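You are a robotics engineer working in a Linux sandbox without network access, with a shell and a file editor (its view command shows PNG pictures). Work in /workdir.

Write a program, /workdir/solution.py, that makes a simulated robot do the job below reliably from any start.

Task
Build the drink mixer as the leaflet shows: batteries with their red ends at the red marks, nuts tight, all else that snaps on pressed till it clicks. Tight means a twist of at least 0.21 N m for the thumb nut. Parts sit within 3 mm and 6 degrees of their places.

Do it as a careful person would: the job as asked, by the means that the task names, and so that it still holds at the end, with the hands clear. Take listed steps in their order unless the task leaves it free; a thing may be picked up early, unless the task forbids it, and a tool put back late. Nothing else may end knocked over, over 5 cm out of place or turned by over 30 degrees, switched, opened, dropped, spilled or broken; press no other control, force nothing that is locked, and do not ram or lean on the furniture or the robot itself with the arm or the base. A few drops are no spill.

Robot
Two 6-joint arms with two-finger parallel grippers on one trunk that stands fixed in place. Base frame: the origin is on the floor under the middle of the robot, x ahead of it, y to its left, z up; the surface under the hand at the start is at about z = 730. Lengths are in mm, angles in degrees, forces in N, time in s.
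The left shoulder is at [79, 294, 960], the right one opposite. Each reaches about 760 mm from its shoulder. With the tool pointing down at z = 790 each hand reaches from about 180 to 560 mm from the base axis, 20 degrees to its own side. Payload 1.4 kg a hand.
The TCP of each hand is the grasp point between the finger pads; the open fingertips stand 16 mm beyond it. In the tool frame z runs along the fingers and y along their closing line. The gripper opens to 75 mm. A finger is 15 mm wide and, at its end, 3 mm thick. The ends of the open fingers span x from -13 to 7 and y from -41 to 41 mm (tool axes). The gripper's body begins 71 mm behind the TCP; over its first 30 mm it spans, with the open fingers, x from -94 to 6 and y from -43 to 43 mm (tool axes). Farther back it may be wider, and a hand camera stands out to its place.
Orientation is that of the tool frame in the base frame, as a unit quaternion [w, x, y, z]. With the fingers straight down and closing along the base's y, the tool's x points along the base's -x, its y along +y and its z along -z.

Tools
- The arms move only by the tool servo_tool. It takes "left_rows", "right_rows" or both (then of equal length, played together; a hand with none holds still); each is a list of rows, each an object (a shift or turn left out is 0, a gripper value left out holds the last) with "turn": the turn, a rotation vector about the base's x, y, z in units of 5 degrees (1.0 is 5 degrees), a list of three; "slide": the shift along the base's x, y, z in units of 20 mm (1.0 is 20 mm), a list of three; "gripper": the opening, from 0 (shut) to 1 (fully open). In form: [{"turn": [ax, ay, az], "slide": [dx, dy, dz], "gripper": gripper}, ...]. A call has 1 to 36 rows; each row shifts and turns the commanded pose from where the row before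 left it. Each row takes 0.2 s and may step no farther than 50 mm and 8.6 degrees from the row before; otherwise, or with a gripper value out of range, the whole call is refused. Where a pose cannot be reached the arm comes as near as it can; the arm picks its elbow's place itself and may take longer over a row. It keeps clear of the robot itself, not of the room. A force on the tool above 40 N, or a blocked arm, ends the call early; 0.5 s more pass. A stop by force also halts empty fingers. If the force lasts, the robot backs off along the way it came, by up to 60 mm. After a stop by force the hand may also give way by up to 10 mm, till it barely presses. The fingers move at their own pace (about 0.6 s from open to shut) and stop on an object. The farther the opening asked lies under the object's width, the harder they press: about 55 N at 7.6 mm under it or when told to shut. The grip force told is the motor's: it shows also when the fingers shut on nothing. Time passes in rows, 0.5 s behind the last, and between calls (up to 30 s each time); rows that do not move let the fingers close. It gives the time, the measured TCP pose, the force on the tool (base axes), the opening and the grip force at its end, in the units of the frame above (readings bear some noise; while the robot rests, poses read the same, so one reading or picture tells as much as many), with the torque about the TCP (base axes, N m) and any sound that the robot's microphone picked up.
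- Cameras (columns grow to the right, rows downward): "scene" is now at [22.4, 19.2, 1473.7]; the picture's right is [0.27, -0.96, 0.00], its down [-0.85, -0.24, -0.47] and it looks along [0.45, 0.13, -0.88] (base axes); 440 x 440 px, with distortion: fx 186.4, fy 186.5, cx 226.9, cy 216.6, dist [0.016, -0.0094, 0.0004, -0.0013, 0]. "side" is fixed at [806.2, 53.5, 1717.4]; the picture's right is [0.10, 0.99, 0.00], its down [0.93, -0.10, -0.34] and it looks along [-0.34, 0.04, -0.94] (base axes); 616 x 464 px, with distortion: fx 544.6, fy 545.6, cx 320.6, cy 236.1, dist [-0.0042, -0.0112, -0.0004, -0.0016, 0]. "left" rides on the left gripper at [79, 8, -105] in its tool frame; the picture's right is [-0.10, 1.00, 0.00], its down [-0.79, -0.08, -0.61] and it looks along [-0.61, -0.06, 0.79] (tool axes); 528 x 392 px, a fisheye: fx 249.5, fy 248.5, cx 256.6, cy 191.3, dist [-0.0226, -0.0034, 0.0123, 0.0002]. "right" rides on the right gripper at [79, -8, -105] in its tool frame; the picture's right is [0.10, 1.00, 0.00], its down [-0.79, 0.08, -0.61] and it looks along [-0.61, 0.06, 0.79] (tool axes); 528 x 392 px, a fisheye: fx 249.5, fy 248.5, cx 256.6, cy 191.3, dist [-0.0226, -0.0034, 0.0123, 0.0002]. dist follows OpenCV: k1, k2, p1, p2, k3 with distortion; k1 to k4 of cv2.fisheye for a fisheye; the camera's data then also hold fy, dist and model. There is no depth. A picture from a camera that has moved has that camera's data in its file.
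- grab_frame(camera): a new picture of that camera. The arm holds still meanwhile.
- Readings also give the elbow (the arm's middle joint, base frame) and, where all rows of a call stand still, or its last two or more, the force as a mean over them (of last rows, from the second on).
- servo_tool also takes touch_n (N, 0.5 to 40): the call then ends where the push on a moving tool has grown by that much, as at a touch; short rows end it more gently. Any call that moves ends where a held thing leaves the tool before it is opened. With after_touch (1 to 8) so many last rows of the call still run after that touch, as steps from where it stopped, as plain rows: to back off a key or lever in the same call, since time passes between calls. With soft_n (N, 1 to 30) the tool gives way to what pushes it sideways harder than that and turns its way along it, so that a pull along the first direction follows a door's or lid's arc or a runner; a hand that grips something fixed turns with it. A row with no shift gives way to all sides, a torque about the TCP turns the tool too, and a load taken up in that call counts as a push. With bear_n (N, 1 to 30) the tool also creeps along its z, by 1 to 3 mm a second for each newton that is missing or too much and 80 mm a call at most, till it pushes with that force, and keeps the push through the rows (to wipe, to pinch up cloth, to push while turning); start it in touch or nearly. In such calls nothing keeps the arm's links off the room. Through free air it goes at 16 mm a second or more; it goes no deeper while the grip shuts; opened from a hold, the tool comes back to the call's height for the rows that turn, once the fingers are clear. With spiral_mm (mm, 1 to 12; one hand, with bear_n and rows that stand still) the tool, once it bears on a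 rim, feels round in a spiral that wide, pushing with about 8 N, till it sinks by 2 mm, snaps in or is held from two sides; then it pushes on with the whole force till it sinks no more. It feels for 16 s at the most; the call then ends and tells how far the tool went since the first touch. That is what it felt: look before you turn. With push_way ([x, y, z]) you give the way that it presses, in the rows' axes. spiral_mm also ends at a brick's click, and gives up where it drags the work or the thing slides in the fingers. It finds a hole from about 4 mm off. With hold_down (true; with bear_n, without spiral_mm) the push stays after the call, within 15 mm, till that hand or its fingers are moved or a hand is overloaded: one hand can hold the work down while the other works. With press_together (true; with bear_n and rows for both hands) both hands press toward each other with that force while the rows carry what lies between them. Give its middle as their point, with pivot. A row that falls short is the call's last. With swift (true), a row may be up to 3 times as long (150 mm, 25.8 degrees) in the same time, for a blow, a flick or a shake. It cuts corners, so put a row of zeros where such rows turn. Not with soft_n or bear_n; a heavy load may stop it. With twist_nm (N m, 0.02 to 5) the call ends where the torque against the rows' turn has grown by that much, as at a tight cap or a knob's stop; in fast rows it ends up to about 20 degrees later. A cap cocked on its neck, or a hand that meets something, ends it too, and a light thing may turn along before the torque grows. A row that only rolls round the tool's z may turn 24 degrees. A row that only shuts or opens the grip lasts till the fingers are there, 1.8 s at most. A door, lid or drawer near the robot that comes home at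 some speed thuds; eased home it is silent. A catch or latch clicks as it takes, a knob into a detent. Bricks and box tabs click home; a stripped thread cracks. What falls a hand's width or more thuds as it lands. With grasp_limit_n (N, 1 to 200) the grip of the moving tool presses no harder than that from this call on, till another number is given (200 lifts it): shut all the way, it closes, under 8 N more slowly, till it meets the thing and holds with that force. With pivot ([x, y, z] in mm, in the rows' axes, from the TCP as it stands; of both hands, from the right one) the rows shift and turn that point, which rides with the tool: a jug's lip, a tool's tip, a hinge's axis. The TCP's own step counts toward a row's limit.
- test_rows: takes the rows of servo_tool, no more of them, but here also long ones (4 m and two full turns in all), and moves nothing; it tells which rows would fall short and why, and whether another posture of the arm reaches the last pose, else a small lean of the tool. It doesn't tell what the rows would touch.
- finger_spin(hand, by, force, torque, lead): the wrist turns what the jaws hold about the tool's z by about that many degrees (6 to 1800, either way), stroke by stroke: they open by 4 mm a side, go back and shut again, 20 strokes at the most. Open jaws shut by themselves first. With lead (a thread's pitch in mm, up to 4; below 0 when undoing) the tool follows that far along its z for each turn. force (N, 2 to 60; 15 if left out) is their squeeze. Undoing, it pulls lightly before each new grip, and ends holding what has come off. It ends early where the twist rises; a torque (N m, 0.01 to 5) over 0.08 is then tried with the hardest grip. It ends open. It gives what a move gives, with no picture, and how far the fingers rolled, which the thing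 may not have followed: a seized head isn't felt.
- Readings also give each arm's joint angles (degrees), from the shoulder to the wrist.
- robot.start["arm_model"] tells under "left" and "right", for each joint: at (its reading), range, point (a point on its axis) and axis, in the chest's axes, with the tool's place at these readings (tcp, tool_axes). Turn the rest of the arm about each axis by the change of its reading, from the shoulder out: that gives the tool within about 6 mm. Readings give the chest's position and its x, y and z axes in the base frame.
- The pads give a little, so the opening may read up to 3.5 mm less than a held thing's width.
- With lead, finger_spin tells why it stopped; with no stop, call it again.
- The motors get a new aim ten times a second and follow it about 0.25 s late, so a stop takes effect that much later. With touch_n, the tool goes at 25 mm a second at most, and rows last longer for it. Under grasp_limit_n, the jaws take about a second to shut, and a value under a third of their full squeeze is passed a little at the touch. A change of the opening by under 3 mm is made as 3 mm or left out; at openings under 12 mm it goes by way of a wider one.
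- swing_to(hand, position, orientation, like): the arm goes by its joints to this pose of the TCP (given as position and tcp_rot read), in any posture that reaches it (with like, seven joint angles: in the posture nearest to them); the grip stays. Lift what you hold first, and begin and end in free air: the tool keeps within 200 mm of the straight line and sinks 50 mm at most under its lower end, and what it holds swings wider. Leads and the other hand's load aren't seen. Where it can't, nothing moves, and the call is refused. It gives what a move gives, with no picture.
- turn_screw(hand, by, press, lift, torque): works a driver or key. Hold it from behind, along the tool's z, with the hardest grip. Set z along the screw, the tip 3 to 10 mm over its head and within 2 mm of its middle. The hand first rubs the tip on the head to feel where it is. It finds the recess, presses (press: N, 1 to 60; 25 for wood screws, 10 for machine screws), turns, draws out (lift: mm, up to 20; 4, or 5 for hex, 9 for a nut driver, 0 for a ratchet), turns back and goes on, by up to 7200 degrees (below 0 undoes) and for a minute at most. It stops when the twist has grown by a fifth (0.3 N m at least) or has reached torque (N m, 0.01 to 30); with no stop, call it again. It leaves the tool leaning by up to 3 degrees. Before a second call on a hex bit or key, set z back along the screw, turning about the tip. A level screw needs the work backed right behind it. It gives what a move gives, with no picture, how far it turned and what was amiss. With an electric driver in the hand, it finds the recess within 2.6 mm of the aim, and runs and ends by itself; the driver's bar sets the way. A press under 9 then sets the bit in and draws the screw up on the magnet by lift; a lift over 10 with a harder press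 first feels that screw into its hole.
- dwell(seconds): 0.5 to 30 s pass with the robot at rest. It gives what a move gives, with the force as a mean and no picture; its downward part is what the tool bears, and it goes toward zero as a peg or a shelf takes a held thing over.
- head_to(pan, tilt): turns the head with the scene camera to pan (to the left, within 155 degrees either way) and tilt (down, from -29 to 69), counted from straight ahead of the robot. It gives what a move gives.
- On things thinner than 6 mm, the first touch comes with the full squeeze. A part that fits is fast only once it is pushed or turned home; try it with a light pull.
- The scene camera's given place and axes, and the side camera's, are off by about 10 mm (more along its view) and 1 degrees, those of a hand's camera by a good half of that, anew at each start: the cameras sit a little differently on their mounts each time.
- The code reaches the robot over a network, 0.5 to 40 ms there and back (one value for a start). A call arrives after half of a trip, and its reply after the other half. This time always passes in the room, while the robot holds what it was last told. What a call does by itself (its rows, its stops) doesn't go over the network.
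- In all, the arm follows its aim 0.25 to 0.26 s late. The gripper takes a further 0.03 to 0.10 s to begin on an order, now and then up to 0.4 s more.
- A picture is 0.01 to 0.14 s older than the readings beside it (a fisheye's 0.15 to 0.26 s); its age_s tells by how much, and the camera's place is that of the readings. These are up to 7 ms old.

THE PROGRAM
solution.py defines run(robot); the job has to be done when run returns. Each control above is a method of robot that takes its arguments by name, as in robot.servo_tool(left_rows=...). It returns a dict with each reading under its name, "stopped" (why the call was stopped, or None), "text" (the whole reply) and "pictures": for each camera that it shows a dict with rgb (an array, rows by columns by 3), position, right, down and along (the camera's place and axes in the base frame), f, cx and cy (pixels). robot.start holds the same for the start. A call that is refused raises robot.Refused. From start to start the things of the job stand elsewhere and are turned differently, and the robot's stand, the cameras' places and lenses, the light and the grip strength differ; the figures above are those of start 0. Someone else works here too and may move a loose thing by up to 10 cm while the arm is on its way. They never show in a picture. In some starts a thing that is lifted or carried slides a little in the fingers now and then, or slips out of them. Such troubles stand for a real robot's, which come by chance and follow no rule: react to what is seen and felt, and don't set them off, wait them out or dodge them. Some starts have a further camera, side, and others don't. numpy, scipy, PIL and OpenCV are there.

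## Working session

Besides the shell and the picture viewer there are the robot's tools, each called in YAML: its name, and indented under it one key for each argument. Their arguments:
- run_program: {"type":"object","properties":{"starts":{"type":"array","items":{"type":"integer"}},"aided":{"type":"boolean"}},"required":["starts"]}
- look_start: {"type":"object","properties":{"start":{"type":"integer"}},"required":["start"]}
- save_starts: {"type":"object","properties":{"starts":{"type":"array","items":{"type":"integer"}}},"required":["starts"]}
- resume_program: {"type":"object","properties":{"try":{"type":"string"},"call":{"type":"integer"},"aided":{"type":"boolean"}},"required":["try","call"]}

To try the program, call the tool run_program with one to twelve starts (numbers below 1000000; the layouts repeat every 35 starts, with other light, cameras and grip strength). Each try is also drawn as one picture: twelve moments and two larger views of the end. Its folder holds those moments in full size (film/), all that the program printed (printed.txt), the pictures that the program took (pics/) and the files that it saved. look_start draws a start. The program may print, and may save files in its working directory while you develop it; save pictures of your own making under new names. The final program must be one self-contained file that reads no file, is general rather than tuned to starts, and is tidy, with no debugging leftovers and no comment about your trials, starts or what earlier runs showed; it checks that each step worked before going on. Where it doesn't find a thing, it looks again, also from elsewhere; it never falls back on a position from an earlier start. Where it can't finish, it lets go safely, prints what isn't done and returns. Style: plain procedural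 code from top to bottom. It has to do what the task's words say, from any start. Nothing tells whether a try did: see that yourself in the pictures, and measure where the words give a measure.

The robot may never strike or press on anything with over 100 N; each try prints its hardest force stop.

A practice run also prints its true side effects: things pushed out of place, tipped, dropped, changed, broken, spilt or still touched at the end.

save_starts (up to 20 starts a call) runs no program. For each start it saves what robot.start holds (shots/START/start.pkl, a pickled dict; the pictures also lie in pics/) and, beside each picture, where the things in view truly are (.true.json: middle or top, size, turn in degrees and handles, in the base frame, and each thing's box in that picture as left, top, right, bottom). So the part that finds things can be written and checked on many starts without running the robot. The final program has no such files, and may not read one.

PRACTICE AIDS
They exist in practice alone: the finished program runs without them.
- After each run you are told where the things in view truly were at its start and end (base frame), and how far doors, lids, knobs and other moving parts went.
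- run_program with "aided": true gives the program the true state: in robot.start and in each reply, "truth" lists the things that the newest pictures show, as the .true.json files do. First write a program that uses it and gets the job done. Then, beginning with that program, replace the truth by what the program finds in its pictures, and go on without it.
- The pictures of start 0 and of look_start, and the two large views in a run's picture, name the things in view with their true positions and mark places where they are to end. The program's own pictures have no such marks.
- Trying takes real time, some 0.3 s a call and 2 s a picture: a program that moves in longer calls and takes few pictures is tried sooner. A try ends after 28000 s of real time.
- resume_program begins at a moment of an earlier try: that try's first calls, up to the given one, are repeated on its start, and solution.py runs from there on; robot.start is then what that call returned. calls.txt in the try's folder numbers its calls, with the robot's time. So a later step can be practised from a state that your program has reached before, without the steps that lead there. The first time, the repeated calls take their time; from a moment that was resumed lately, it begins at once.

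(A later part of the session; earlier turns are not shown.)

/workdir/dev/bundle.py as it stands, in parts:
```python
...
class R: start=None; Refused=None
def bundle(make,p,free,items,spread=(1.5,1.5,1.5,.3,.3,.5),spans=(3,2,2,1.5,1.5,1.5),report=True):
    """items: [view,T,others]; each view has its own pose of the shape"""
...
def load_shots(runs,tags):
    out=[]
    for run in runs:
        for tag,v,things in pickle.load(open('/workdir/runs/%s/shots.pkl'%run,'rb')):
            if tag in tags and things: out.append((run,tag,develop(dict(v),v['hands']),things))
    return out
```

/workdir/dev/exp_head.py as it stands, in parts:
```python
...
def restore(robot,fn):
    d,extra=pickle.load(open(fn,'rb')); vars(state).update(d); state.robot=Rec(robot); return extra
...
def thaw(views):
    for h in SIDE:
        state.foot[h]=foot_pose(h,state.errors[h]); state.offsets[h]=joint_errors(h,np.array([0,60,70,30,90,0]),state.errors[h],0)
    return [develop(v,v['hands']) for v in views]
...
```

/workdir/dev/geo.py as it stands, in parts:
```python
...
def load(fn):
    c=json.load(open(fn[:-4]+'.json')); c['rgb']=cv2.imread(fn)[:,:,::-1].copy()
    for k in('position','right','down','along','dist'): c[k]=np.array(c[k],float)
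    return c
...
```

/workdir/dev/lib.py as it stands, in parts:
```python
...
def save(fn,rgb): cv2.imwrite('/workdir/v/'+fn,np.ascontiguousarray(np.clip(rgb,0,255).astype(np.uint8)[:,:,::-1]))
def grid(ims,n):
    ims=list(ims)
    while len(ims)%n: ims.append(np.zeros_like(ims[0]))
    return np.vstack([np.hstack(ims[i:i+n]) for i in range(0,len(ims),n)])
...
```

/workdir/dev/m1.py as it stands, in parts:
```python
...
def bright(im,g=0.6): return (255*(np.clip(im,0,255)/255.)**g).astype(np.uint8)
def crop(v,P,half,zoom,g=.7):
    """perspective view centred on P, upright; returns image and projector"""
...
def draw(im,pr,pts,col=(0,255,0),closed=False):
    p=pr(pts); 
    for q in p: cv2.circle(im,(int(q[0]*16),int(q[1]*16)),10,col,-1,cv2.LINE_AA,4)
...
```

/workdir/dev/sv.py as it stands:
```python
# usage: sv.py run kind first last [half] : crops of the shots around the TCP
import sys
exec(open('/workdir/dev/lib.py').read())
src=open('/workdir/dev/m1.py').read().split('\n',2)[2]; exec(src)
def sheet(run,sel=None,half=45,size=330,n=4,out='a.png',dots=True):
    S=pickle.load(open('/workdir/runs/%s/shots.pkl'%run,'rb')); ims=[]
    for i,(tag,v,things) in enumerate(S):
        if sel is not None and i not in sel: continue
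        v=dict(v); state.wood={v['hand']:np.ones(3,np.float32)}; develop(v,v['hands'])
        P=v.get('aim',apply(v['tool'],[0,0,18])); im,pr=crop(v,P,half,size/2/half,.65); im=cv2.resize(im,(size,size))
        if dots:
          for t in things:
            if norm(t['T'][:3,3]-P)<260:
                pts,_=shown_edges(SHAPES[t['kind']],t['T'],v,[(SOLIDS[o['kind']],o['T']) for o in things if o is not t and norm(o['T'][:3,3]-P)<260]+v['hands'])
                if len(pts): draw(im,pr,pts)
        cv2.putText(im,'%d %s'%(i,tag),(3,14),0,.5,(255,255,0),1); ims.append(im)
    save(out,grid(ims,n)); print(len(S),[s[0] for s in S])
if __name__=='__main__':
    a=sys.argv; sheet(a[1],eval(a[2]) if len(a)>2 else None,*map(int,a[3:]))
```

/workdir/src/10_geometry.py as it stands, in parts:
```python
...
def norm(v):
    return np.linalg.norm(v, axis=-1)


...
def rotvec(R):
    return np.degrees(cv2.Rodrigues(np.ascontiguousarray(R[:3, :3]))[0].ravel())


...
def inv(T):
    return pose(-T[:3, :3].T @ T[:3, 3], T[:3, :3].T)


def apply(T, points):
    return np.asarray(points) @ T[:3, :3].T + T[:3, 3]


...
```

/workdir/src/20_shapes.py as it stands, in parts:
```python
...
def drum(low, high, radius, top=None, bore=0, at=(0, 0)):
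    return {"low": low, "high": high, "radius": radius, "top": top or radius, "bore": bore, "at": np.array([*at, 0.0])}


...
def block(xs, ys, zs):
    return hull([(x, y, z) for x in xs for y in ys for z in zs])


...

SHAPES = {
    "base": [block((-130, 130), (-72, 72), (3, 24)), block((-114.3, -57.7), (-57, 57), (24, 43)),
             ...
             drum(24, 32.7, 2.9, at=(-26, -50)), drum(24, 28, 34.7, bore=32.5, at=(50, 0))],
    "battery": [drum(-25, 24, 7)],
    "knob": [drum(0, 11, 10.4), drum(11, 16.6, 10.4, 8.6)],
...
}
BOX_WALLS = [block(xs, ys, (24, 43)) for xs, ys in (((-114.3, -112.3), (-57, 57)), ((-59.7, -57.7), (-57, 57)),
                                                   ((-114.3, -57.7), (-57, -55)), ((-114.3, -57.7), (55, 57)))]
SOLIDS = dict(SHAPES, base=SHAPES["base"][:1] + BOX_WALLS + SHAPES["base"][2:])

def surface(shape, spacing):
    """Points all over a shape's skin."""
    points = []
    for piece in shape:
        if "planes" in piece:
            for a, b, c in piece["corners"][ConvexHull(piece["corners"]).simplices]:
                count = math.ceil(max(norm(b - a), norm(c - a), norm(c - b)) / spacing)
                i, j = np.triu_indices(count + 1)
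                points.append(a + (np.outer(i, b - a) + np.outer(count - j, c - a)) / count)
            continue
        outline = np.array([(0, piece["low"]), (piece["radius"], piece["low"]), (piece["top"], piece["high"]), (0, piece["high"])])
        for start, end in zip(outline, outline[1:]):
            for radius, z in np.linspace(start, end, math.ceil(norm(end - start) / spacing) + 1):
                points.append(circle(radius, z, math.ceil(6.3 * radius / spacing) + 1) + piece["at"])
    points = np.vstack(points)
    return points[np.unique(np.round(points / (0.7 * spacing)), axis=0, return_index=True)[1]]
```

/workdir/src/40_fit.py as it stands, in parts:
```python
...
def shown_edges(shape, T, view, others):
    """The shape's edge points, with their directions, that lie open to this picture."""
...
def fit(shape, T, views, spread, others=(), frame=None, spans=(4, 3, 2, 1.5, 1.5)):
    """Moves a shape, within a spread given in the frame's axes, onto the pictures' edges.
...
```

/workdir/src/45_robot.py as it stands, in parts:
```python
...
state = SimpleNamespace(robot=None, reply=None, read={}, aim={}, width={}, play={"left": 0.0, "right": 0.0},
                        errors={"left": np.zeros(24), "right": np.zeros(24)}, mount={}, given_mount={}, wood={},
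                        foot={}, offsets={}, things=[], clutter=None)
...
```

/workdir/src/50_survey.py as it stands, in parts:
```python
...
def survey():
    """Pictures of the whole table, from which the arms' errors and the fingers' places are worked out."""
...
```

View /workdir/start0/pics/000_side.png

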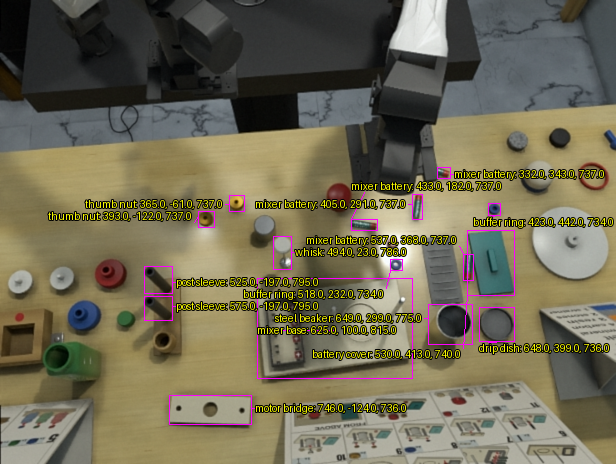

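```bash
cd /workdir; ls runs runs/018_start2 v shots/0 shots/0/pics; cat dev/m1.py dev/layouts.py; cat shots/2/pics/*scene.true.json | head -c 3000
```

```text
runs:
002_start1
003_start1
005_start2
006_start2
007_start2
008_start0
008_start13
008_start2
008_start28
009_start2
010_start2
011_start2
012_start2
013_start2
014_start2
015_start2
016_start2
017_start2
018_start2

runs/018_start2:
calls.txt
film
film.png
nut_on.pkl
nut_set.pkl
pics
printed.txt
shots.pkl
solution.py

shots/0:
pics
start.pkl

shots/0/pics:
000_left.json
000_left.png
000_left.true.json
000_right.json
000_right.png
000_right.true.json
000_scene.json
000_scene.png
000_scene.true.json
000_side.json
000_side.png
000_side.true.json

v:
a.png
all.txt
b.png
c.png
exec(open('/workdir/dev/lib.py').read())
V,W,u=pickle.load(open('/workdir/dev/v6c.pkl','rb'))
def ortho(v,T,xr,yr,z,res):
    xs=np.arange(xr[0],xr[1],res)+res/2; ys=np.arange(yr[1],yr[0],-res)-res/2
    P=np.stack(np.broadcast_arrays(xs[None,:],ys[:,None],z),-1)
    px=project(v,apply(T,P)).astype(np.float32)
    return cv2.remap(v['rgb'],px,None,cv2.INTER_CUBIC)
def gridlines(im,xr,yr,res,step=10):
    im=np.ascontiguousarray(im).copy(); o=im.copy()
    for x in np.arange(np.ceil(xr[0]/step)*step,xr[1],step):
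        c=int(round((x-xr[0])/res-.5)); cv2.line(o,(c,0),(c,im.shape[0]),(0,255,255),1)
    for y in np.arange(np.ceil(yr[0]/step)*step,yr[1],step):
        r=int(round((yr[1]-y)/res-.5)); cv2.line(o,(0,r),(im.shape[1],r),(0,255,255),1)
    im=cv2.addWeighted(im,.75,o,.25,0)
    for x in np.arange(np.ceil(xr[0]/step)*step,xr[1],step):
        c=int(round((x-xr[0])/res)); cv2.putText(im,'%d'%x,(c+1,10),0,.33,(255,255,0),1)
    for y in np.arange(np.ceil(yr[0]/step)*step,yr[1],step):
        r=int(round((yr[1]-y)/res)); cv2.putText(im,'%d'%y,(0,r-1),0,.33,(255,255,0),1)
    return im
def bright(im,g=0.6): return (255*(np.clip(im,0,255)/255.)**g).astype(np.uint8)
def crop(v,P,half,zoom,g=.7):
    """perspective view centred on P, upright; returns image and projector"""
    c=v['T'][:3,3]; z=unit(np.array(P,float)-c); x=unit(np.cross(z,UP)); y=np.cross(z,x); d=norm(np.array(P)-c)
    n=int(2*half*zoom); a=(np.arange(n)+.5)/zoom-half
    pts=np.array(P)+a[None,:,None]*x+a[:,None,None]*y
    im=cv2.remap(v['rgb'],project(v,pts).astype(np.float32),None,cv2.INTER_CUBIC)
    def pr(Q):
        q=np.array(Q,float)-c; s=d/(q@z); return np.stack([((q@x)*s+half)*zoom-.5,((q@y)*s+half)*zoom-.5],-1)
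    return np.ascontiguousarray(bright(im,g)),pr
def best_views(Vs,P,n,occl=True):
    out=[]
    for i,v in enumerate(Vs):
        px=project(v,np.array(P,float))
        if 20<px[0]<508 and 10<px[1]<382 and (not occl or v['clear'][int(px[1]),int(px[0])]): out.append((norm(v['T'][:3,3]-P),i))
    return [i for d,i in sorted(out)[:n]]
def draw(im,pr,pts,col=(0,255,0),closed=False):
    p=pr(pts); 
    for q in p: cv2.circle(im,(int(q[0]*16),int(q[1]*16)),10,col,-1,cv2.LINE_AA,4)
def circ(c,r,n=24): a=np.arange(n)*2*np.pi/n; return np.array(c)+np.c_[r*np.cos(a),r*np.sin(a),0*a]
def crop_ray(v,P,half,zoom,px):
    c=v['T'][:3,3]; z=unit(np.array(P,float)-c); x=unit(np.cross(z,UP)); y=np.cross(z,x)
    a=(np.array(px)+.5)/zoom-half
    return c,unit(np.array(P)+a[0]*x+a[1]*y-c)
def meet(rays):
    A=sum(np.eye(3)-np.outer(d,d) for c,d in rays); b=sum((np.eye(3)-np.outer(d,d))@c for c,d in rays)
    X=np.linalg.solve(A,b); return X,[norm(np.cross(X-c,d)).round(1) for c,d in rays]
def prep(v):
    rgb=v['rgb'].astype(np.float32); r,g,b=rgb.transpose(2,0,1)
    w=(r>1.3*b)&(g>.75*r)&(g<1.05*r)&(r>40)&(b>.3*r)
    v['colour']=rgb/np.median(rgb[w],0); 
    v['field']=cv2.erode(v['clear'].astype(np.uint8),np.ones((5,5)),borderValue=0).astype(np.float32); v['hands']=[]
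def fit_dims(make,p,T,views,free,spans=(4,3,2,2,1.5,1.5,1.5),posefree=(0,1),others=()):
    """make(**p) -> shape; finite-difference on dims"""
    p=dict(p)
    for span in spans:
        rows=[]
        for v in views:
            eye=apply(inv(T),v['T'][:3,3]); sh=make(**p); E=edges(sh,eye); P=apply(T,E[:,:3]); Wd=E[:,3:]@T[:3,:3].T
            k=~hides(sh,E[:,:3],eye,-.25)&(sample(v['field'],project(v,P))>.99)
            for o,pl in others: k&=~hides(o,apply(inv(pl),P),apply(inv(pl),v['T'][:3,3]),1)
            if not k.any(): continue
            off,cl,sl=seek_edges(v,P[k],Wd[k],span); cols=[]
            for f in free:
                E2=edges(make(**{**p,f:p[f]+1e-4}),eye)
                if len(E2)!=len(E): E2=E+(E-edges(make(**{**p,f:p[f]-1e-4}),eye))
                cols.append((((E2[k,:3]-E[k,:3])/1e-4)@T[:3,:3].T*sl).sum(1))
            s=sl@T[:3,:3]; J6=np.c_[s,np.radians(np.cross(E[k,:3],s))]
            rows.append(np.c_[np.array(cols).T.reshape(k.sum(),-1),J6[:,list(posefree)],off,cl])
        R=np.vstack(rows); J,off,cl=R[:,:-2],R[:,-2],R[:,-1]; st=np.zeros(J.shape[1])
        for sc in(span,span/2,span/3,span/4):
            w=cl/(1+((off-J@st)/sc)**2); H=(J.T*w)@J+np.eye(len(st))*.3; st=np.linalg.solve(H,J.T@(w*off))
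        for f,d in zip(free,st): p[f]+=d
        six=np.zeros(6); six[list(posefree)]=st[len(free):]; T=T@step_pose(six)
    sd=np.sqrt(np.diag(np.linalg.inv(H)))
    print({f:'%.1f(%.1f)'%(p[f],s) for f,s in zip(free,sd)},T[:3,3],round(yaw_of(T),1),'match %.2f'%np.mean(cl*np.exp(-((off-J@st)/.8)**2)))
    return p,T
def overlay(shape,T,v,P,half,size,others=()):
    im,pr=crop(v,P,half,size/2/half,.8); im=cv2.resize(im,(size,size))
    pts,_=shown_edges(shape,T,v,[*others,*v.get('hands',[])])
    if len(pts): draw(im,pr,pts)
    return im
import pickle,json,glob,numpy as np
names=set()
rows={}
for i in range(35):
    s=pickle.load(open(f'shots/{i}/start.pkl','rb'))
    th={}
    for f in glob.glob(f'shots/{i}/pics/*.true.json'):
        for t in json.load(open(f))['things']:
            th[(t['name'],tuple(t['centre']))]=t
    out=[]
    for k,t in sorted(th.items()):
        c=np.array(t['centre']); dl=np.hypot(c[0]-60,c[1]-300); dr=np.hypot(c[0]-60,c[1]+300)
        rows.setdefault(t['name'],[]).append((*c,min(dl,dr),dl,dr,t['tilt']))
        if t['name']=='mixer base': b=(t['centre'][:2],t['yaw'],int(dl),int(dr))
        elif min(dl,dr)>520 or t['tilt'] or t['foot_top_z'][0] not in(730,738): out.append(f"{t['name']}:{int(min(dl,dr))}{'L' if dl<dr else 'R'} t{t['tilt']} z{t['foot_top_z'][0]}")
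    print(i,'side' in s['pictures'],len(th),b,out)
for n,r in rows.items():
    r=np.array(r); print(n,len(r),r.min(0).round(),r.max(0).round())
{"time_s": 0.0, "things": [{"name": "mixer base", "centre": [496.0, -7.0, 815.0], "size": [260.0, 144.0, 170.0], "yaw": -86.0, "tilt": 0, "foot_top_z": [730.0, 900.0], "box": [192, 173, 250, 217]}, {"name": "drip dish", "centre": [569.0, 269.0, 736.0], "size": [61.0, 61.0, 13.0], "yaw": 79.0, "tilt": 0, "foot_top_z": [730.0, 743.0], "box": [154, 186, 163, 198]}, {"name": "steel beaker", "centre": [557.0, 173.0, 775.0], "size": [59.0, 58.0, 90.0], "yaw": -90.0, "tilt": 0, "foot_top_z": [730.0, 820.0]}, {"name": "motor bridge", "centre": [263.0, -169.0, 736.0], "size": [136.0, 44.0, 12.0], "yaw": -170.0, "tilt": 0, "foot_top_z": [730.0, 742.0], "box": [252, 226, 274, 259]}, {"name": "post sleeve", "centre": [425.0, -347.0, 795.0], "size": [18.0, 17.0, 114.0], "yaw": -90.0, "tilt": 0, "foot_top_z": [738.0, 852.0], "box": [292, 199, 299, 206]}, {"name": "buffer ring", "centre": [336.0, 77.0, 734.0], "size": [22.0, 21.0, 9.0], "yaw": 124.0, "tilt": 0, "foot_top_z": [730.0, 739.0]}, {"name": "post sleeve", "centre": [475.0, -347.0, 795.0], "size": [18.0, 17.0, 114.0], "yaw": -90.0, "tilt": 0, "foot_top_z": [738.0, 852.0]}, {"name": "buffer ring", "centre": [382.0, -53.0, 734.0], "size": [22.0, 21.0, 9.0], "yaw": 85.0, "tilt": 0, "foot_top_z": [730.0, 739.0]}, {"name": "whisk", "centre": [394.0, -194.0, 786.0], "size": [30.0, 30.0, 112.0], "yaw": -14.0, "tilt": 0, "foot_top_z": [730.0, 842.0], "box": [260, 199, 271, 217]}, {"name": "mixer battery", "centre": [247.0, 225.0, 737.0], "size": [50.0, 14.0, 14.0], "yaw": -126.0, "tilt": 0, "foot_top_z": [730.0, 744.0], "box": [162, 252, 173, 261]}, {"name": "mixer battery", "centre": [214.0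, 32.0, 737.0], "size": [50.0, 14.0, 14.0], "yaw": 16.0, "tilt": 0, "foot_top_z": [730.0, 744.0], "box": [212, 253, 219, 265]}, {"name": "mixer battery", "centre": [271.0, -33.0, 737.0], "size": [50.0, 14.0, 14.0], "yaw": 19.0, "tilt": 0, "foot_top_z": [730.0, 744.0], "box": [226, 238, 234, 250]}, {"name": "mixer battery", "centre": [297.0, 139.0, 737.0], "size": [50.0, 14.0, 14.0], "yaw": -133.0, "tilt": 0, "foot_top_z": [730.0, 744.0], "box": [183, 238, 193, 247]}, {"name": "thumb nut", "centre": [309.0, -357.0, 737.0], "size": [28.0, 27.0, 14.0], "yaw": -34.0, "tilt": 0, "foot_top_z": [730.0, 744.0], "box": [300, 224, 307, 231]}, {"name": "thumb nut", "centre": [558.0, -204.0, 737.0], "size": [28.0, 27.0, 14.0], "yaw": -5.0, "tilt": 0, "foot_top_z": [730.0, 744.0]}, {"name": "battery cover", "centre": [424.0, 290.0, 740.0], "size": [65.0, 123.0, 21.0], "yaw": -93.0, "tilt": 0, "foot_top_z": [730.0, 751.0], "box": [144, 207, 163, 233]}]}
```

```bash
cd /workdir; cat runs/018_start2/printed.txt | cut -c1-220 | head -40; ls runs/018_start2/pics runs/008_start2 runs/017_start2
```

```text
JOB nut (array([ -4.,   0., 158.]), ('right', 2, 300, 90), 'tilt', 20, 53)
  off [1.6 1.1 2.8] [ 0.1 -0.4  0.1]
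18 shut [ 557.5 -185.5  747.8] F [2.2 0.4 0.7] w 27.0 g 51.4 
19 lifted [ 554.4 -186.5  789.8] F [-0.8  0.2 -0.4] w 27.0 g 51.5 
  in hand [ 0.1 -0.6  1.1] [ 1.2  0.7 -0. ] m 0.59
  base [ 0.5 -1.2  0.9] [-0.3  0.3  0.2] m 0.47
  in hand [-0.1 -0.   0.1] [-0.1  1.   0. ] m 0.60
  base [-0.4  0.6  0.6] [ 0.1 -0.  -0.3] m 0.41
  in hand [-0.1 -0.1  0.1] [-0.1  0.2 -0. ] m 0.61
35 near [ -4.    0.4 172.7] ax [-0.  -0.2 57. ] F [-0.3  1.   2.5] w 27.0 
35 down [ -4.    0.4 172.7] ax [-0.  -0.2 57. ] F [-0.3  1.   2.5] w 27.0 
  truth base [428.0, 4.0, 815.0] -87.0 [([-3.9, 2.2, 177.0], 3)]
checkpoint nut_on after 37 calls
38 press [ -3.7   0.1 172.4] ax [-0.1 -0.1 57. ] F [-0.4 -0.8  3.8] w 27.0 
  truth base [428.0, 4.0, 815.0] -87.0 [([-3.9, 2.2, 177.0], 3)]
('left', 1, 405, 225)
41 turn-20 [ -2.    3.2 173.1] ax [-0.7 -0.8 57. ] F [-5.1 -5.3 -0.7] w 27.0 
   tq [-0.03, -0.02, 0.02]
  truth base [428.0, 4.0, 815.0] -87.0 [([-2.8, 3.2, 177.0], 4)]
43 turn-40 [ -2.6   1.5 172.9] ax [-0.8 -0.3 57. ] F [-2.8 -1.5 -1.5] w 27.0 
   tq [0.0, 0.01, 0.01]
  truth base [428.0, 4.0, 815.0] -87.0 [([-1.9, 2.1, 177.0], 4)]
45 turn-60 [ -2.1   1.7 173. ] ax [ 0.3 -1.7 57. ] F [2.4 1.5 2.3] w 27.0 
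   tq [0.02, 0.04, 0.01]
  truth base [428.0, 4.0, 815.0] -87.0 [([-1.9, 1.1, 177.0], 4)]
47 turn-80 [ -0.3   0.7 173. ] ax [ 0.8 -2.7 56.9] F [1.5 2.5 4.3] w 27.0 right hand out of reach, approached as far as the arm can: row 2 (row 2: joint 4 at its end (1 is at the shoulder); short by 2.0 mm and 5.0 degree
   tq [0.01, -0.01, 0.03]
  truth base [428.0, 4.0, 815.0] -87.0 [([-1.0, 0.1, 177.0], 4)]
  truth base [428.0, 4.0, 815.0] -87.0 [([34.2, 40.3, 34.0], 12)]
checkpoint nut_set after 52 calls
left 1 405 225
Traceback (most recent call last):
  File "solution.py", line 1009, in run
    travel(hand,raised(T@yawed(hi)@G,25))
    ~~~~~~^^^^^^^^^^^^^^^^^^^^^^^^^^^^^^^
  File "solution.py", line 768, in travel
runs/008_start2:
calls.txt
film
film.png
pics
printed.txt
solution.py
survey.pkl

runs/017_start2:
bridge.pkl
calls.txt
dish.pkl
film
film.png
pics
printed.txt
ring.pkl
shots.pkl
sleeve.pkl
solution.py

runs/018_start2/pics:
382_side.json
382_side.png
386_right.json
386_right.png
391_right.json
391_right.png
400_right.json
400_right.png
403_right.json
403_right.png
405_right.json
405_right.png
410_right.json
410_right.png
420_right.json
420_right.png
421_side.json
421_side.png
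423_side.json
423_side.png
426_side.json
426_side.png
428_side.json
428_side.png
430_side.json
430_side.png
432_side.json
432_side.png
435_right.json
435_right.png
436_side.json
436_side.png
```

```bash
cd /workdir; python3 dev/sv.py 018_start2 None 40 330
```

```text
8 ['above', 'near', 'at', 'held', 'over', 'close', 'down', 'nut']
```

View /workdir/v/a.png

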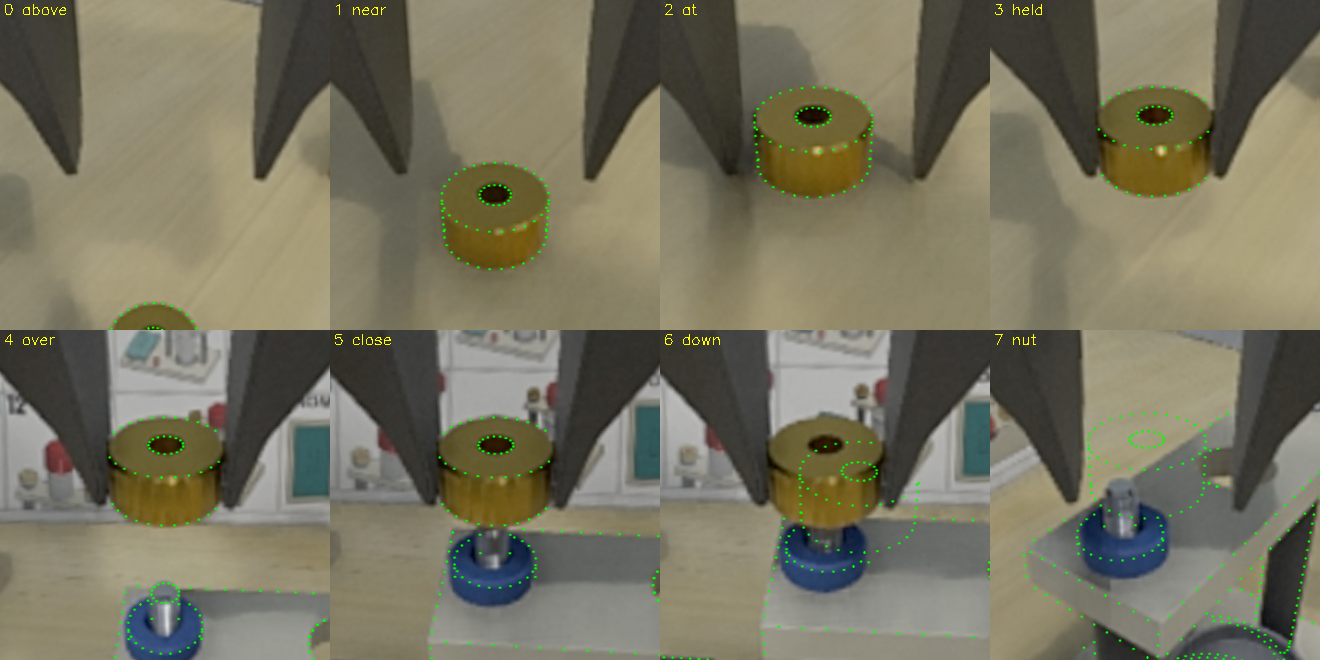

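```bash
cd /workdir; cat > dev/t.py <<'E'
exec(open('/workdir/dev/bundle.py').read())
for f in ['016_start2/dragged','017_start2/dish','017_start2/sleeve','017_start2/bridge','017_start2/ring','018_start2/nut_on']:
    d,e=pickle.load(open('/workdir/runs/%s.pkl'%f,'rb')); b=[t for t in d['things'] if t['kind']=='base'][0]; print(f,b['T'][:3,3],rotvec(b['T']))
for run in ['012_start2','013_start2','014_start2','015_start2','016_start2','017_start2']:
    try: S=pickle.load(open('/workdir/runs/%s/shots.pkl'%run,'rb'))
    except Exception as e: print(run,e); continue
    print(run,[(i,t,v['hand'][0],int(norm(v['T'][:3,3]-apply([x for x in th if x['kind']=='base'][0]['T'],[-86,0,43])))) for i,(t,v,th) in enumerate(S) if t in('over','close','after','b','down')])
E
python3 dev/t.py
```

```text
016_start2/dragged [424.6  15.  728.9] [  0.1   0.1 -85.2]
017_start2/dish [424.4  18.4 729. ] [ -0.    0.2 -84.9]
017_start2/sleeve [424.1  14.7 729.1] [ -0.2   0.1 -85.4]
017_start2/bridge [424.9  15.3 729.1] [ -0.2   0.3 -84.8]
017_start2/ring [426.6  15.7 727.5] [  0.4  -0.1 -85.1]
018_start2/nut_on [426.7  15.1 729.1] [  0.1   0.  -85.2]
012_start2 [(4, 'over', 'l', 167), (5, 'close', 'l', 148), (6, 'down', 'l', 136), (8, 'after', 'l', 160), (13, 'over', 'l', 166), (14, 'close', 'l', 144), (15, 'down', 'l', 132), (17, 'after', 'l', 155)]
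013_start2 [(4, 'over', 'l', 165), (5, 'close', 'l', 143), (6, 'down', 'l', 141), (7, 'after', 'l', 163), (12, 'over', 'l', 170), (13, 'close', 'l', 148), (14, 'down', 'l', 147), (15, 'after', 'l', 158), (20, 'over', 'l', 174), (21, 'close', 'l', 154), (22, 'down', 'l', 150), (23, 'after', 'l', 173)]
014_start2 [(4, 'over', 'l', 169), (5, 'close', 'l', 147), (6, 'down', 'l', 142), (7, 'after', 'l', 164), (12, 'over', 'l', 167), (13, 'close', 'l', 145), (14, 'down', 'l', 131), (15, 'after', 'l', 154), (20, 'over', 'l', 178), (21, 'close', 'l', 160), (22, 'down', 'l', 138), (23, 'after', 'l', 168), (28, 'over', 'l', 167), (29, 'close', 'l', 137), (30, 'down', 'l', 131), (31, 'after', 'l', 159), (36, 'over', 'l', 177), (37, 'close', 'l', 151), (38, 'down', 'l', 144), (39, 'after', 'l', 179), (44, 'over', 'l', 130), (45, 'close', 'l', 124), (46, 'down', 'l', 122), (47, 'after', 'l', 137), (52, 'over', 'l', 208), (53, 'close', 'l', 197), (54, 'down', 'l', 191), (55, 'after', 'l', 203)]
015_start2 [Errno 2] No such file or directory: '/workdir/runs/015_start2/shots.pkl'
016_start2 [(0, 'b', 'l', 187), (5, 'over', 'r', 422), (6, 'close', 'r', 395)]
017_start2 [(4, 'over', 'l', 136), (5, 'close', 'l', 125), (6, 'down', 'l', 124), (7, 'after', 'l', 132), (12, 'over', 'r', 422), (13, 'close', 'r', 396), (14, 'down', 'r', 297), (15, 'after', 'r', 335), (20, 'over', 'r', 370), (21, 'close', 'r', 346), (22, 'down', 'r', 273), (23, 'after', 'r', 286), (28, 'over', 'r', 314), (29, 'close', 'r', 286), (30, 'down', 'r', 254), (31, 'after', 'r', 292), (36, 'over', 'l', 266), (37, 'close', 'l', 237), (38, 'down', 'l', 217), (39, 'after', 'l', 255)]
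```

```bash
cd /workdir; cat > dev/t.py <<'E'
exec(open('/workdir/dev/bundle.py').read())
S=pickle.load(open('/workdir/runs/016_start2/shots.pkl','rb'))
S2=pickle.load(open('/workdir/runs/012_start2/shots.pkl','rb'))
ims=[]
for tag,v,th in [S[0],S2[5]]:
    im=cv2.resize(bright(v['rgb'],.7),None,fx=3,fy=3,interpolation=cv2.INTER_CUBIC); ims.append(im[200:1000,200:1400])
save('a.png',np.vstack(ims))
E
python3 dev/t.py
```

```text
(no output)
```

View /workdir/v/a.png

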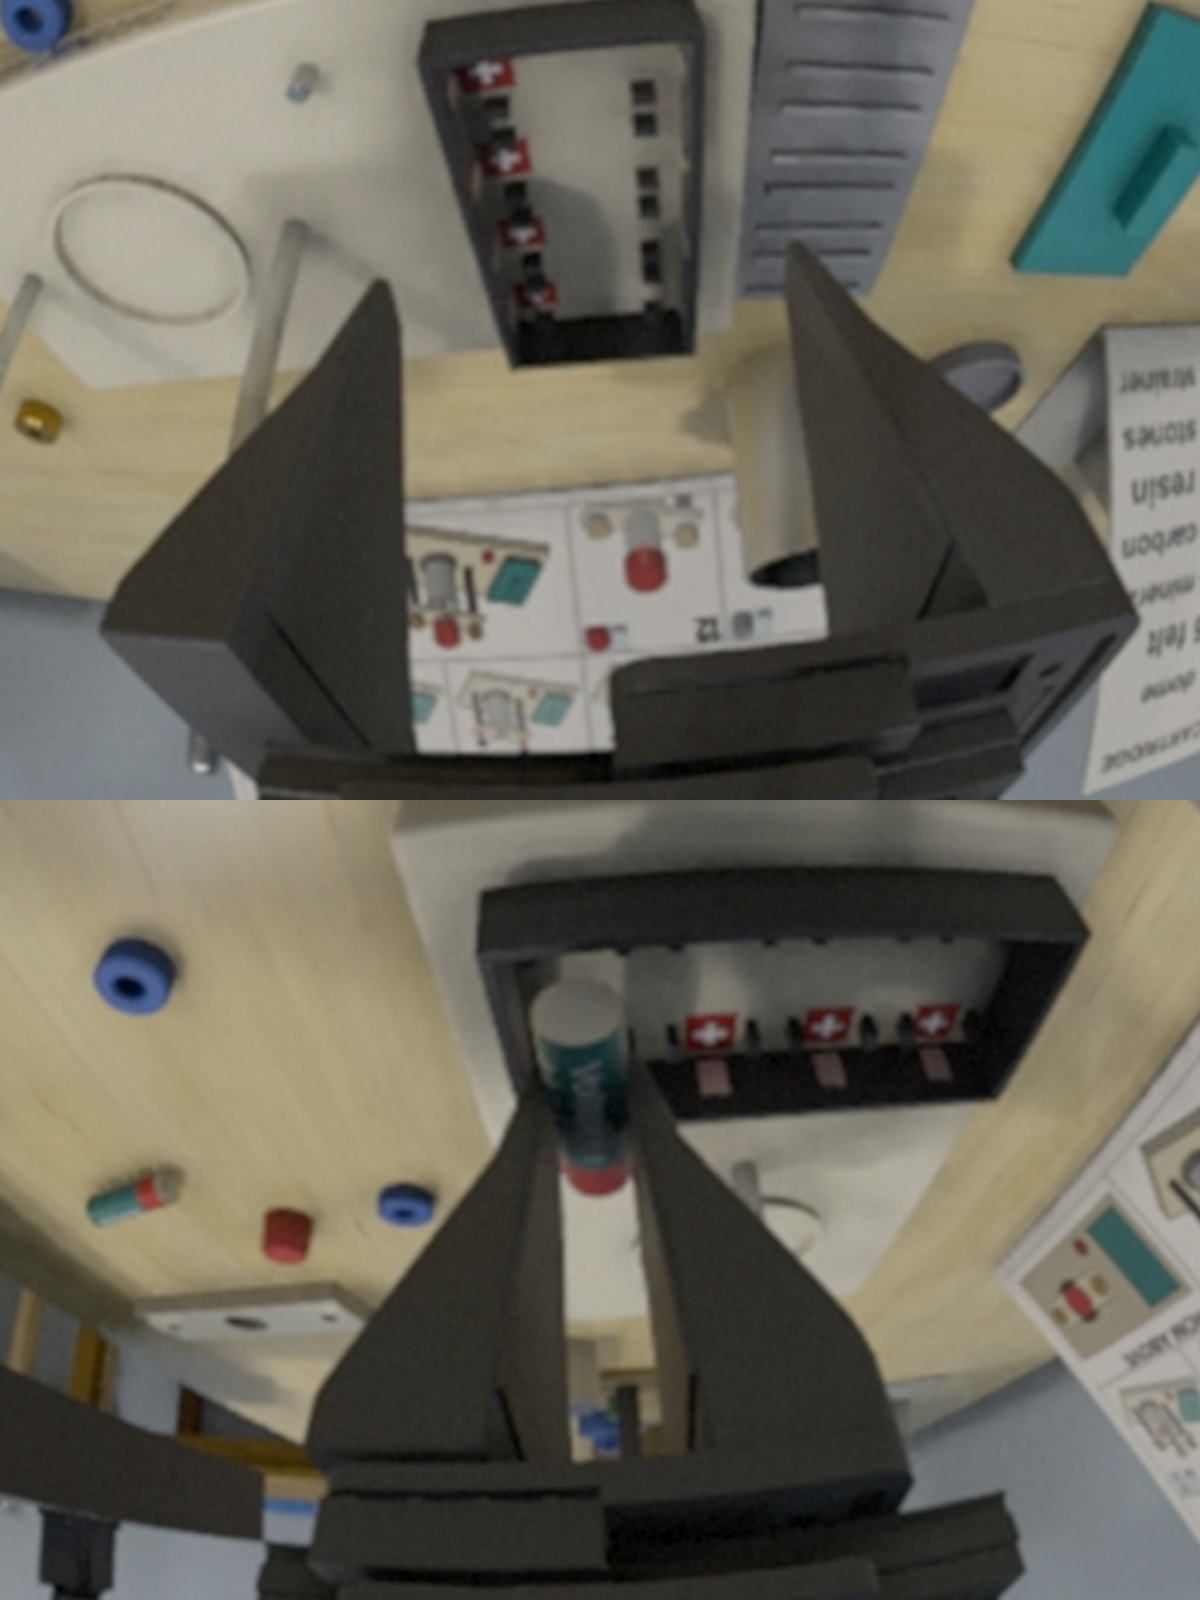

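```bash
cd /workdir; cat > dev/t.py <<'E'
exec(open('/workdir/dev/bundle.py').read())
views=thaw(restore(R(),'/workdir/runs/008_start2/survey.pkl')['views'])
things=pickle.load(open('/workdir/dev/things2.pkl','rb'))
def mk(x0=-115,x1=-57,y=58,top=42,t=3,mx0=-76,mx1=-63,my=7,px=130,py=72,pz=24):
    walls=[block(xs,ys,(pz,top)) for xs,ys in(((x0,x0+t),(-y,y)),((x1-t,x1),(-y,y)),((x0,x1),(-y,t-y)),((x0,x1),(y-t,y)))]
    marks=[block((mx0,mx1),(c-my,c+my),(pz,pz+.2)) for c in(-42,-14,14,42)]
    return [block((-px,px),(-py,py),(3,pz))]+walls+marks
def items_of(sh):
    out=[]
    for run,tag,v,th in sh:
        b=[t for t in th if t['kind']=='base'][0]
        out.append([v,b['T'],[(SOLIDS[t['kind']],t['T']) for t in th if t is not b and norm(t['T'][:3,3]-b['T'][:3,3])<220]])
    return out
close=items_of(load_shots(['012_start2','013_start2','014_start2'],('over','close','after')))
b=[t for t in things if t['kind']=='base'][0]
far=[[v,b['T'],[]] for v in views]
for g in(1,1.6,2.2):
    for name,it in(('far',far),('close',close)):
        for v,_,_ in it: v['colour']=(v['rgb'].astype(np.float32)/state.wood[v['hand']])**g/g**.5
        print(g,name,end=' ')
        p,_,_=bundle(mk,dict(x0=-115,x1=-57,y=58,top=42,t=3,mx0=-76,mx1=-63,my=7,px=130,py=72,pz=24),['x0','x1','y','top','t','mx0','mx1','my','py','px'],it,spread=(1.5,1.5,1.5,.3,.3,.5) if name=='close' else (.7,.7,.7,.1,.1,.2))
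E
time python3 dev/t.py
```

```text
1 far {'x0': '-114.01(0.13)', 'x1': '-57.93(0.12)', 'y': '56.83(0.07)', 'top': '43.44(0.10)', 't': '0.12(0.07)', 'mx0': '-73.40(0.15)', 'mx1': '-64.88(0.17)', 'my': '8.91(0.13)', 'py': '71.50(0.11)', 'px': '129.47(0.11)'} match 0.429
1 close {'x0': '-114.95(0.16)', 'x1': '-56.66(0.15)', 'y': '58.05(0.07)', 'top': '41.59(0.06)', 't': '2.60(0.04)', 'mx0': '-73.57(0.16)', 'mx1': '-65.24(0.16)', 'my': '5.79(0.04)', 'py': '71.31(0.08)', 'px': '129.71(0.16)'} match 0.502
1.6 far {'x0': '-114.28(0.14)', 'x1': '-57.70(0.13)', 'y': '57.09(0.08)', 'top': '43.98(0.11)', 't': '0.74(0.09)', 'mx0': '-73.68(0.15)', 'mx1': '-65.54(0.18)', 'my': '9.21(0.12)', 'py': '71.36(0.10)', 'px': '129.28(0.11)'} match 0.475
1.6 close {'x0': '-115.10(0.16)', 'x1': '-56.69(0.15)', 'y': '58.11(0.07)', 'top': '41.98(0.07)', 't': '2.62(0.05)', 'mx0': '-73.81(0.16)', 'mx1': '-65.37(0.17)', 'my': '5.99(0.05)', 'py': '71.27(0.08)', 'px': '129.55(0.16)'} match 0.471
2.2 far {'x0': '-114.52(0.14)', 'x1': '-57.44(0.13)', 'y': '57.28(0.08)', 'top': '44.41(0.11)', 't': '0.94(0.10)', 'mx0': '-73.88(0.15)', 'mx1': '-65.58(0.18)', 'my': '9.20(0.12)', 'py': '71.28(0.10)', 'px': '129.09(0.11)'} match 0.462
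2.2 close {'x0': '-115.21(0.16)', 'x1': '-56.75(0.16)', 'y': '58.13(0.07)', 'top': '42.28(0.08)', 't': '2.64(0.06)', 'mx0': '-73.99(0.16)', 'mx1': '-65.26(0.17)', 'my': '6.10(0.05)', 'py': '71.22(0.08)', 'px': '129.43(0.16)'} match 0.436
real	0m46.137s
user	0m45.879s
sys	0m0.244s
```

```bash
cd /workdir; cat > dev/t.py <<'E'
exec(open('/workdir/dev/bundle.py').read())
views=thaw(restore(R(),'/workdir/runs/008_start2/survey.pkl')['views'])
def mk(x0=-115,x1=-57,y=58,top=42,t=2.6,mx0=-76,mx1=-63,my=6,px=130,py=72,pz=24):
    walls=[block(xs,ys,(pz,top)) for xs,ys in(((x0,x0+t),(-y,y)),((x1-t,x1),(-y,y)),((x0,x1),(-y,t-y)),((x0,x1),(y-t,y)))]
    marks=[block((mx0,mx1),(c-my,c+my),(pz,pz+.2)) for c in(-42,-14,14,42)]
    return [block((-px,px),(-py,py),(3,pz))]+walls+marks
sh=load_shots(['016_start2'],('b',))+load_shots(['014_start2'],('over',))[:1]
ims=[]
for run,tag,v,th in sh:
    T=[t for t in th if t['kind']=='base'][0]['T']; s=mk(mx0=-74,mx1=-62)
    T,m=fit(s,T,[v],[3,3,3,.5,.5,1]); print(T[:3,3],m)
    for c in([-86,-30,33],[-86,30,33]):
        im,pr=crop(v,apply(T,c),40,8,.55); pts,_=shown_edges(s,T,v,v['hands']); draw(im,pr,pts); ims.append(im)
save('a.png',grid(ims,2))
E
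time python3 dev/t.py
```

```text
[424.9  15.3 728.8] 0.42233513712825305
[494.1   5.8 728.3] 0.48383398687072915
real	0m1.360s
user	0m1.205s
sys	0m0.168s
```

View /workdir/v/a.png

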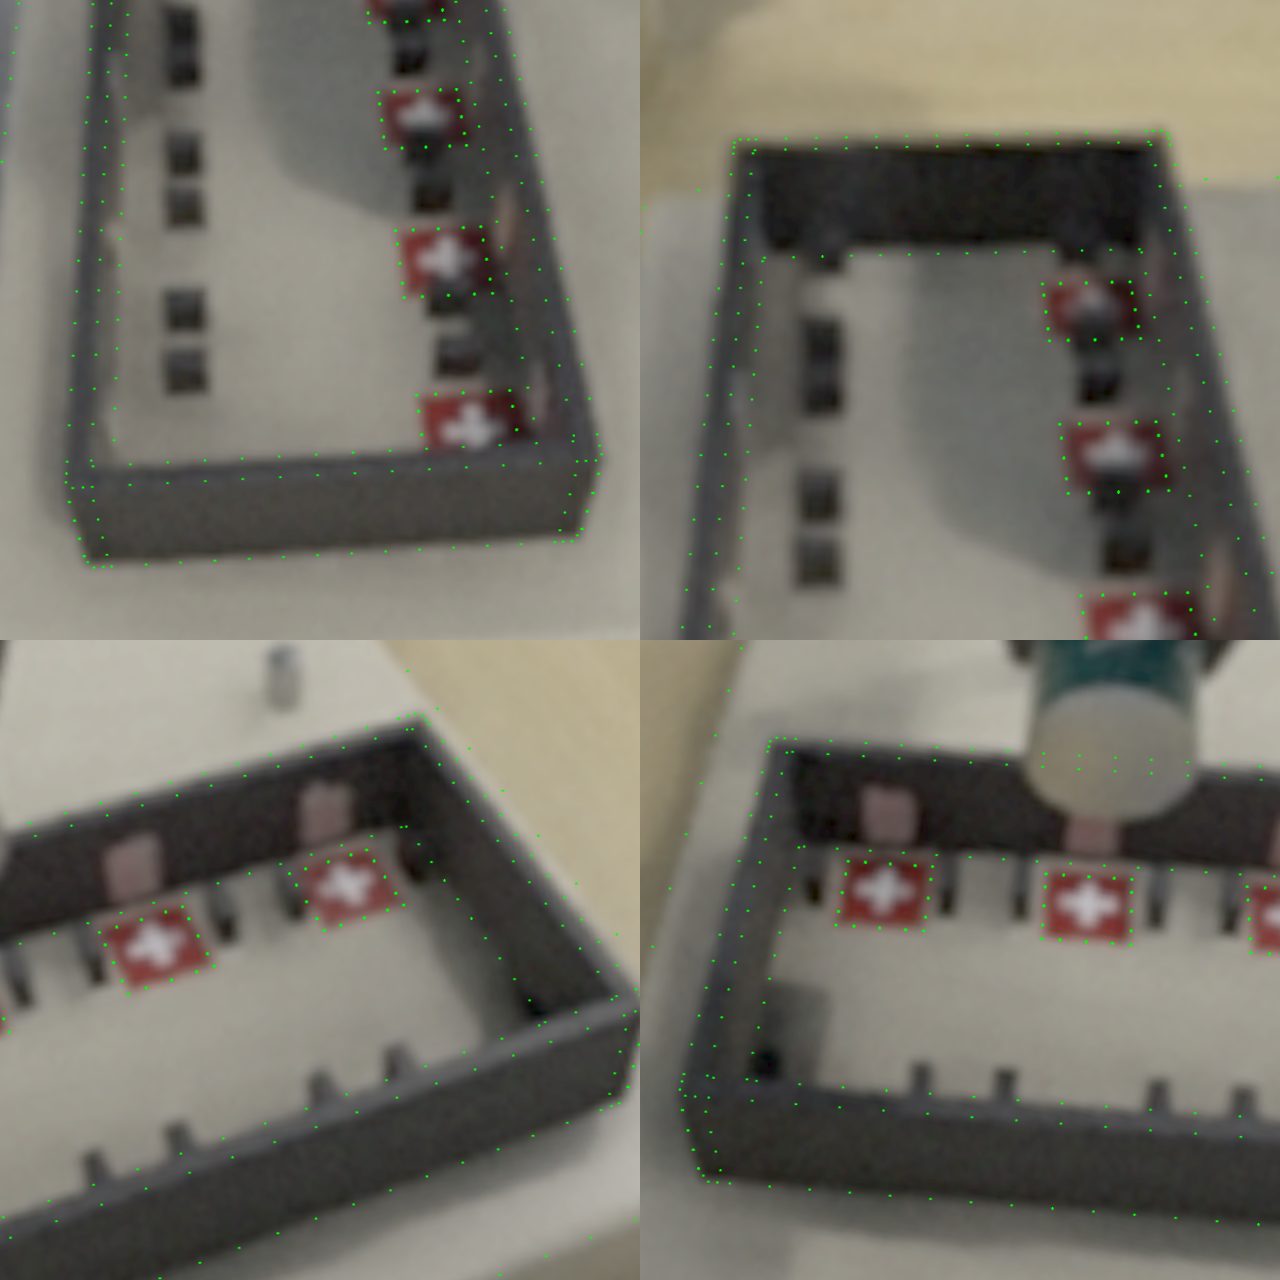

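```bash
cd /workdir; python3 - <<'E'
s=open('src/20_shapes.py').read()
a=s.index('SHAPES = {'); b=s.index('    "battery"')
s=s[:a]+'''SLOTS = (42, 14, -14, -42)
PLATE = [block((-129.8, 129.8), (-71.6, 71.6), (3, 24))]
WALLS = [block(xs, ys, (24, 42)) for xs, ys in (((-115, -112.3), (-58, 58)), ((-59.7, -57), (-58, 58)),
                                                ((-115, -57), (-58, -55.3)), ((-115, -57), (55.3, 58)))]
MARKS = [block((-74, -62), (y - 6, y + 6), (24, 24.2)) for y in SLOTS]
POSTS = [drum(24, 170, 3.8, at=(x, 0)) for x in (-4, 104)]
SHAPES = {
    "base": PLATE + WALLS + MARKS + POSTS + [drum(24, 32.7, 2.9, at=(-26, -50)), drum(24, 28, 34.5, bore=32.7, at=(50, 0))],
'''+s[b:]
a=s.index('BOX_WALLS'); b=s.index('def surface')
s=s[:a]+'SOLIDS = SHAPES\n\n\n'+s[b:]
open('src/20_shapes.py','w').write(s)
E
cat > dev/t.py <<'E'
exec(open('/workdir/dev/bundle.py').read())
views=thaw(restore(R(),'/workdir/runs/008_start2/survey.pkl')['views'])
sh=load_shots(['018_start2'],('over','close','down'))
ims=[]
B=[t for t in sh[1][3] if t['kind']=='base'][0]['T']; G=[t for t in sh[1][3] if t['kind']=='nut' and 'G' in t][0]['G']
for run,tag,v,th in sh:
    on=[dict(t) for t in th if t.get('on') or t['kind']=='base' or(t['kind']=='nut' and 'G' in t)]
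    for t in on:
        if t['kind']=='nut': t['T']=v['tool']@inv(G)
    print(tag,'eye',apply(inv(B),v['T'][:3,3]))
    new=[]
    for t in on:
        o=[(SHAPES[x['kind']],x['T']) for x in on if x is not t]
        T,m=fit(SHAPES[t['kind']],t['T'],[v],[4,4,4,1,1,1],o,spans=(5,4,3,2,2,1.5,1.5)); new.append(T)
        print('  ',t['kind'],(inv(B)@t['T'])[:3,3],(inv(B)@T)[:3,3],(inv(B)@T)[:3,2]*57,'%.2f'%m, apply(inv(B)@T,[-4,0,170]) if t['kind']=='base' else '')
    im,pr=crop(v,apply(B,[-4,0,165]),30,7,.55)
    for t,T in zip(on,new):
        pts,_=shown_edges(SHAPES[t['kind']],T,v,v['hands']+[(SHAPES[x['kind']],y) for x,y in zip(on,new) if x is not t])
        if len(pts): draw(im,pr,pts)
    ims.append(im)
save('a.png',np.vstack([grid(ims,3),np.hstack([cv2.resize(bright(s[2]['rgb'][:,68:460]),(420,420)) for s in sh])]))
E
time python3 dev/t.py
```

```text
over eye [   3.3 -118.7  289.4]
   base [ 0.6  0.4 -0.6] [ 0.4 -0.1  0.3] [-0.1 -0.1 57. ] 0.56 [ -3.7  -0.3 170.3]
   dish [62.3  6.9 30.2] [62.3  7.9 33.1] [-4.9 -2.5 56.7] 0.57 
   bridge [ 50.3   0.1 138.1] [ 50.7  -0.2 138.8] [-0.5 -0.8 57. ] 0.67 
   sleeve [104.3   1.8  26.2] [105.    0.6  26.2] [-0.1 -0.1 57. ] 0.88 
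   sleeve [-3.5  0.8 37.8] [-3.3 -3.6 33.7] [-0.1 -0.4 57. ] 0.81 
   ring [ -3.6   0.4 149.4] [ -4.2  -2.  152.7] [-0.1 -0.2 57. ] 0.60 
   nut [ -3.6   0.2 203. ] [ -3.5  -0.2 203.3] [ 0.1  1.6 57. ] 0.61 
close eye [   4.9 -120.5  261.8]
   base [0. 0. 0.] [-0.7 -0.1  0.4] [ 0.  -0.1 57. ] 0.54 [ -4.6  -0.4 170.4]
   dish [61.8  6.2 30.7] [61.4  7.6 32.1] [-4.9 -2.5 56.7] 0.49 
   bridge [ 49.9  -0.6 138.7] [ 49.7  -0.6 138.8] [-0.2 -0.6 57. ] 0.61 
   sleeve [103.7   0.8  26.7] [103.6  -0.2  26.5] [-0.  -0.2 57. ] 0.89 
   sleeve [-4.1  0.4 38.5] [-4.3 -3.9 33.6] [-0.2 -0.4 57. ] 0.76 
   ring [ -4.  -0. 150.] [ -5.   -2.1 152.6] [-0.  -0.2 57. ] 0.62 
   nut [ -3.9   0.2 178.2] [ -3.8  -0.3 178.5] [ 0.   0.3 57. ] 0.62 
down eye [   3.2 -121.1  255.7]
   base [0. 0. 0.] [-0.8 -0.3  0.1] [ 0.1  0.1 57. ] 0.55 [ -4.4   0.1 170.1]
   dish [61.8  6.2 30.7] [61.5  7.8 30.8] [-4.9 -2.3 56.7] 0.51 
   bridge [ 49.9  -0.6 138.7] [ 49.6  -0.6 138.7] [-0.1 -0.6 57. ] 0.59 
   sleeve [103.7   0.8  26.7] [103.5  -0.5  26.5] [-0.1 -0.2 57. ] 0.89 
   sleeve [-4.1  0.4 38.5] [-4.5 -4.3 33.8] [ 0.  -0.4 57. ] 0.82 
   ring [ -4.  -0. 150.] [ -5.1  -2.  152.3] [-0.  -0.2 57. ] 0.52 
   nut [ -4.6   0.2 172.9] [ -4.5  -0.5 173.3] [-0.1 -0.1 57. ] 0.59 
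real	0m1.628s
user	0m1.511s
sys	0m0.124s
```

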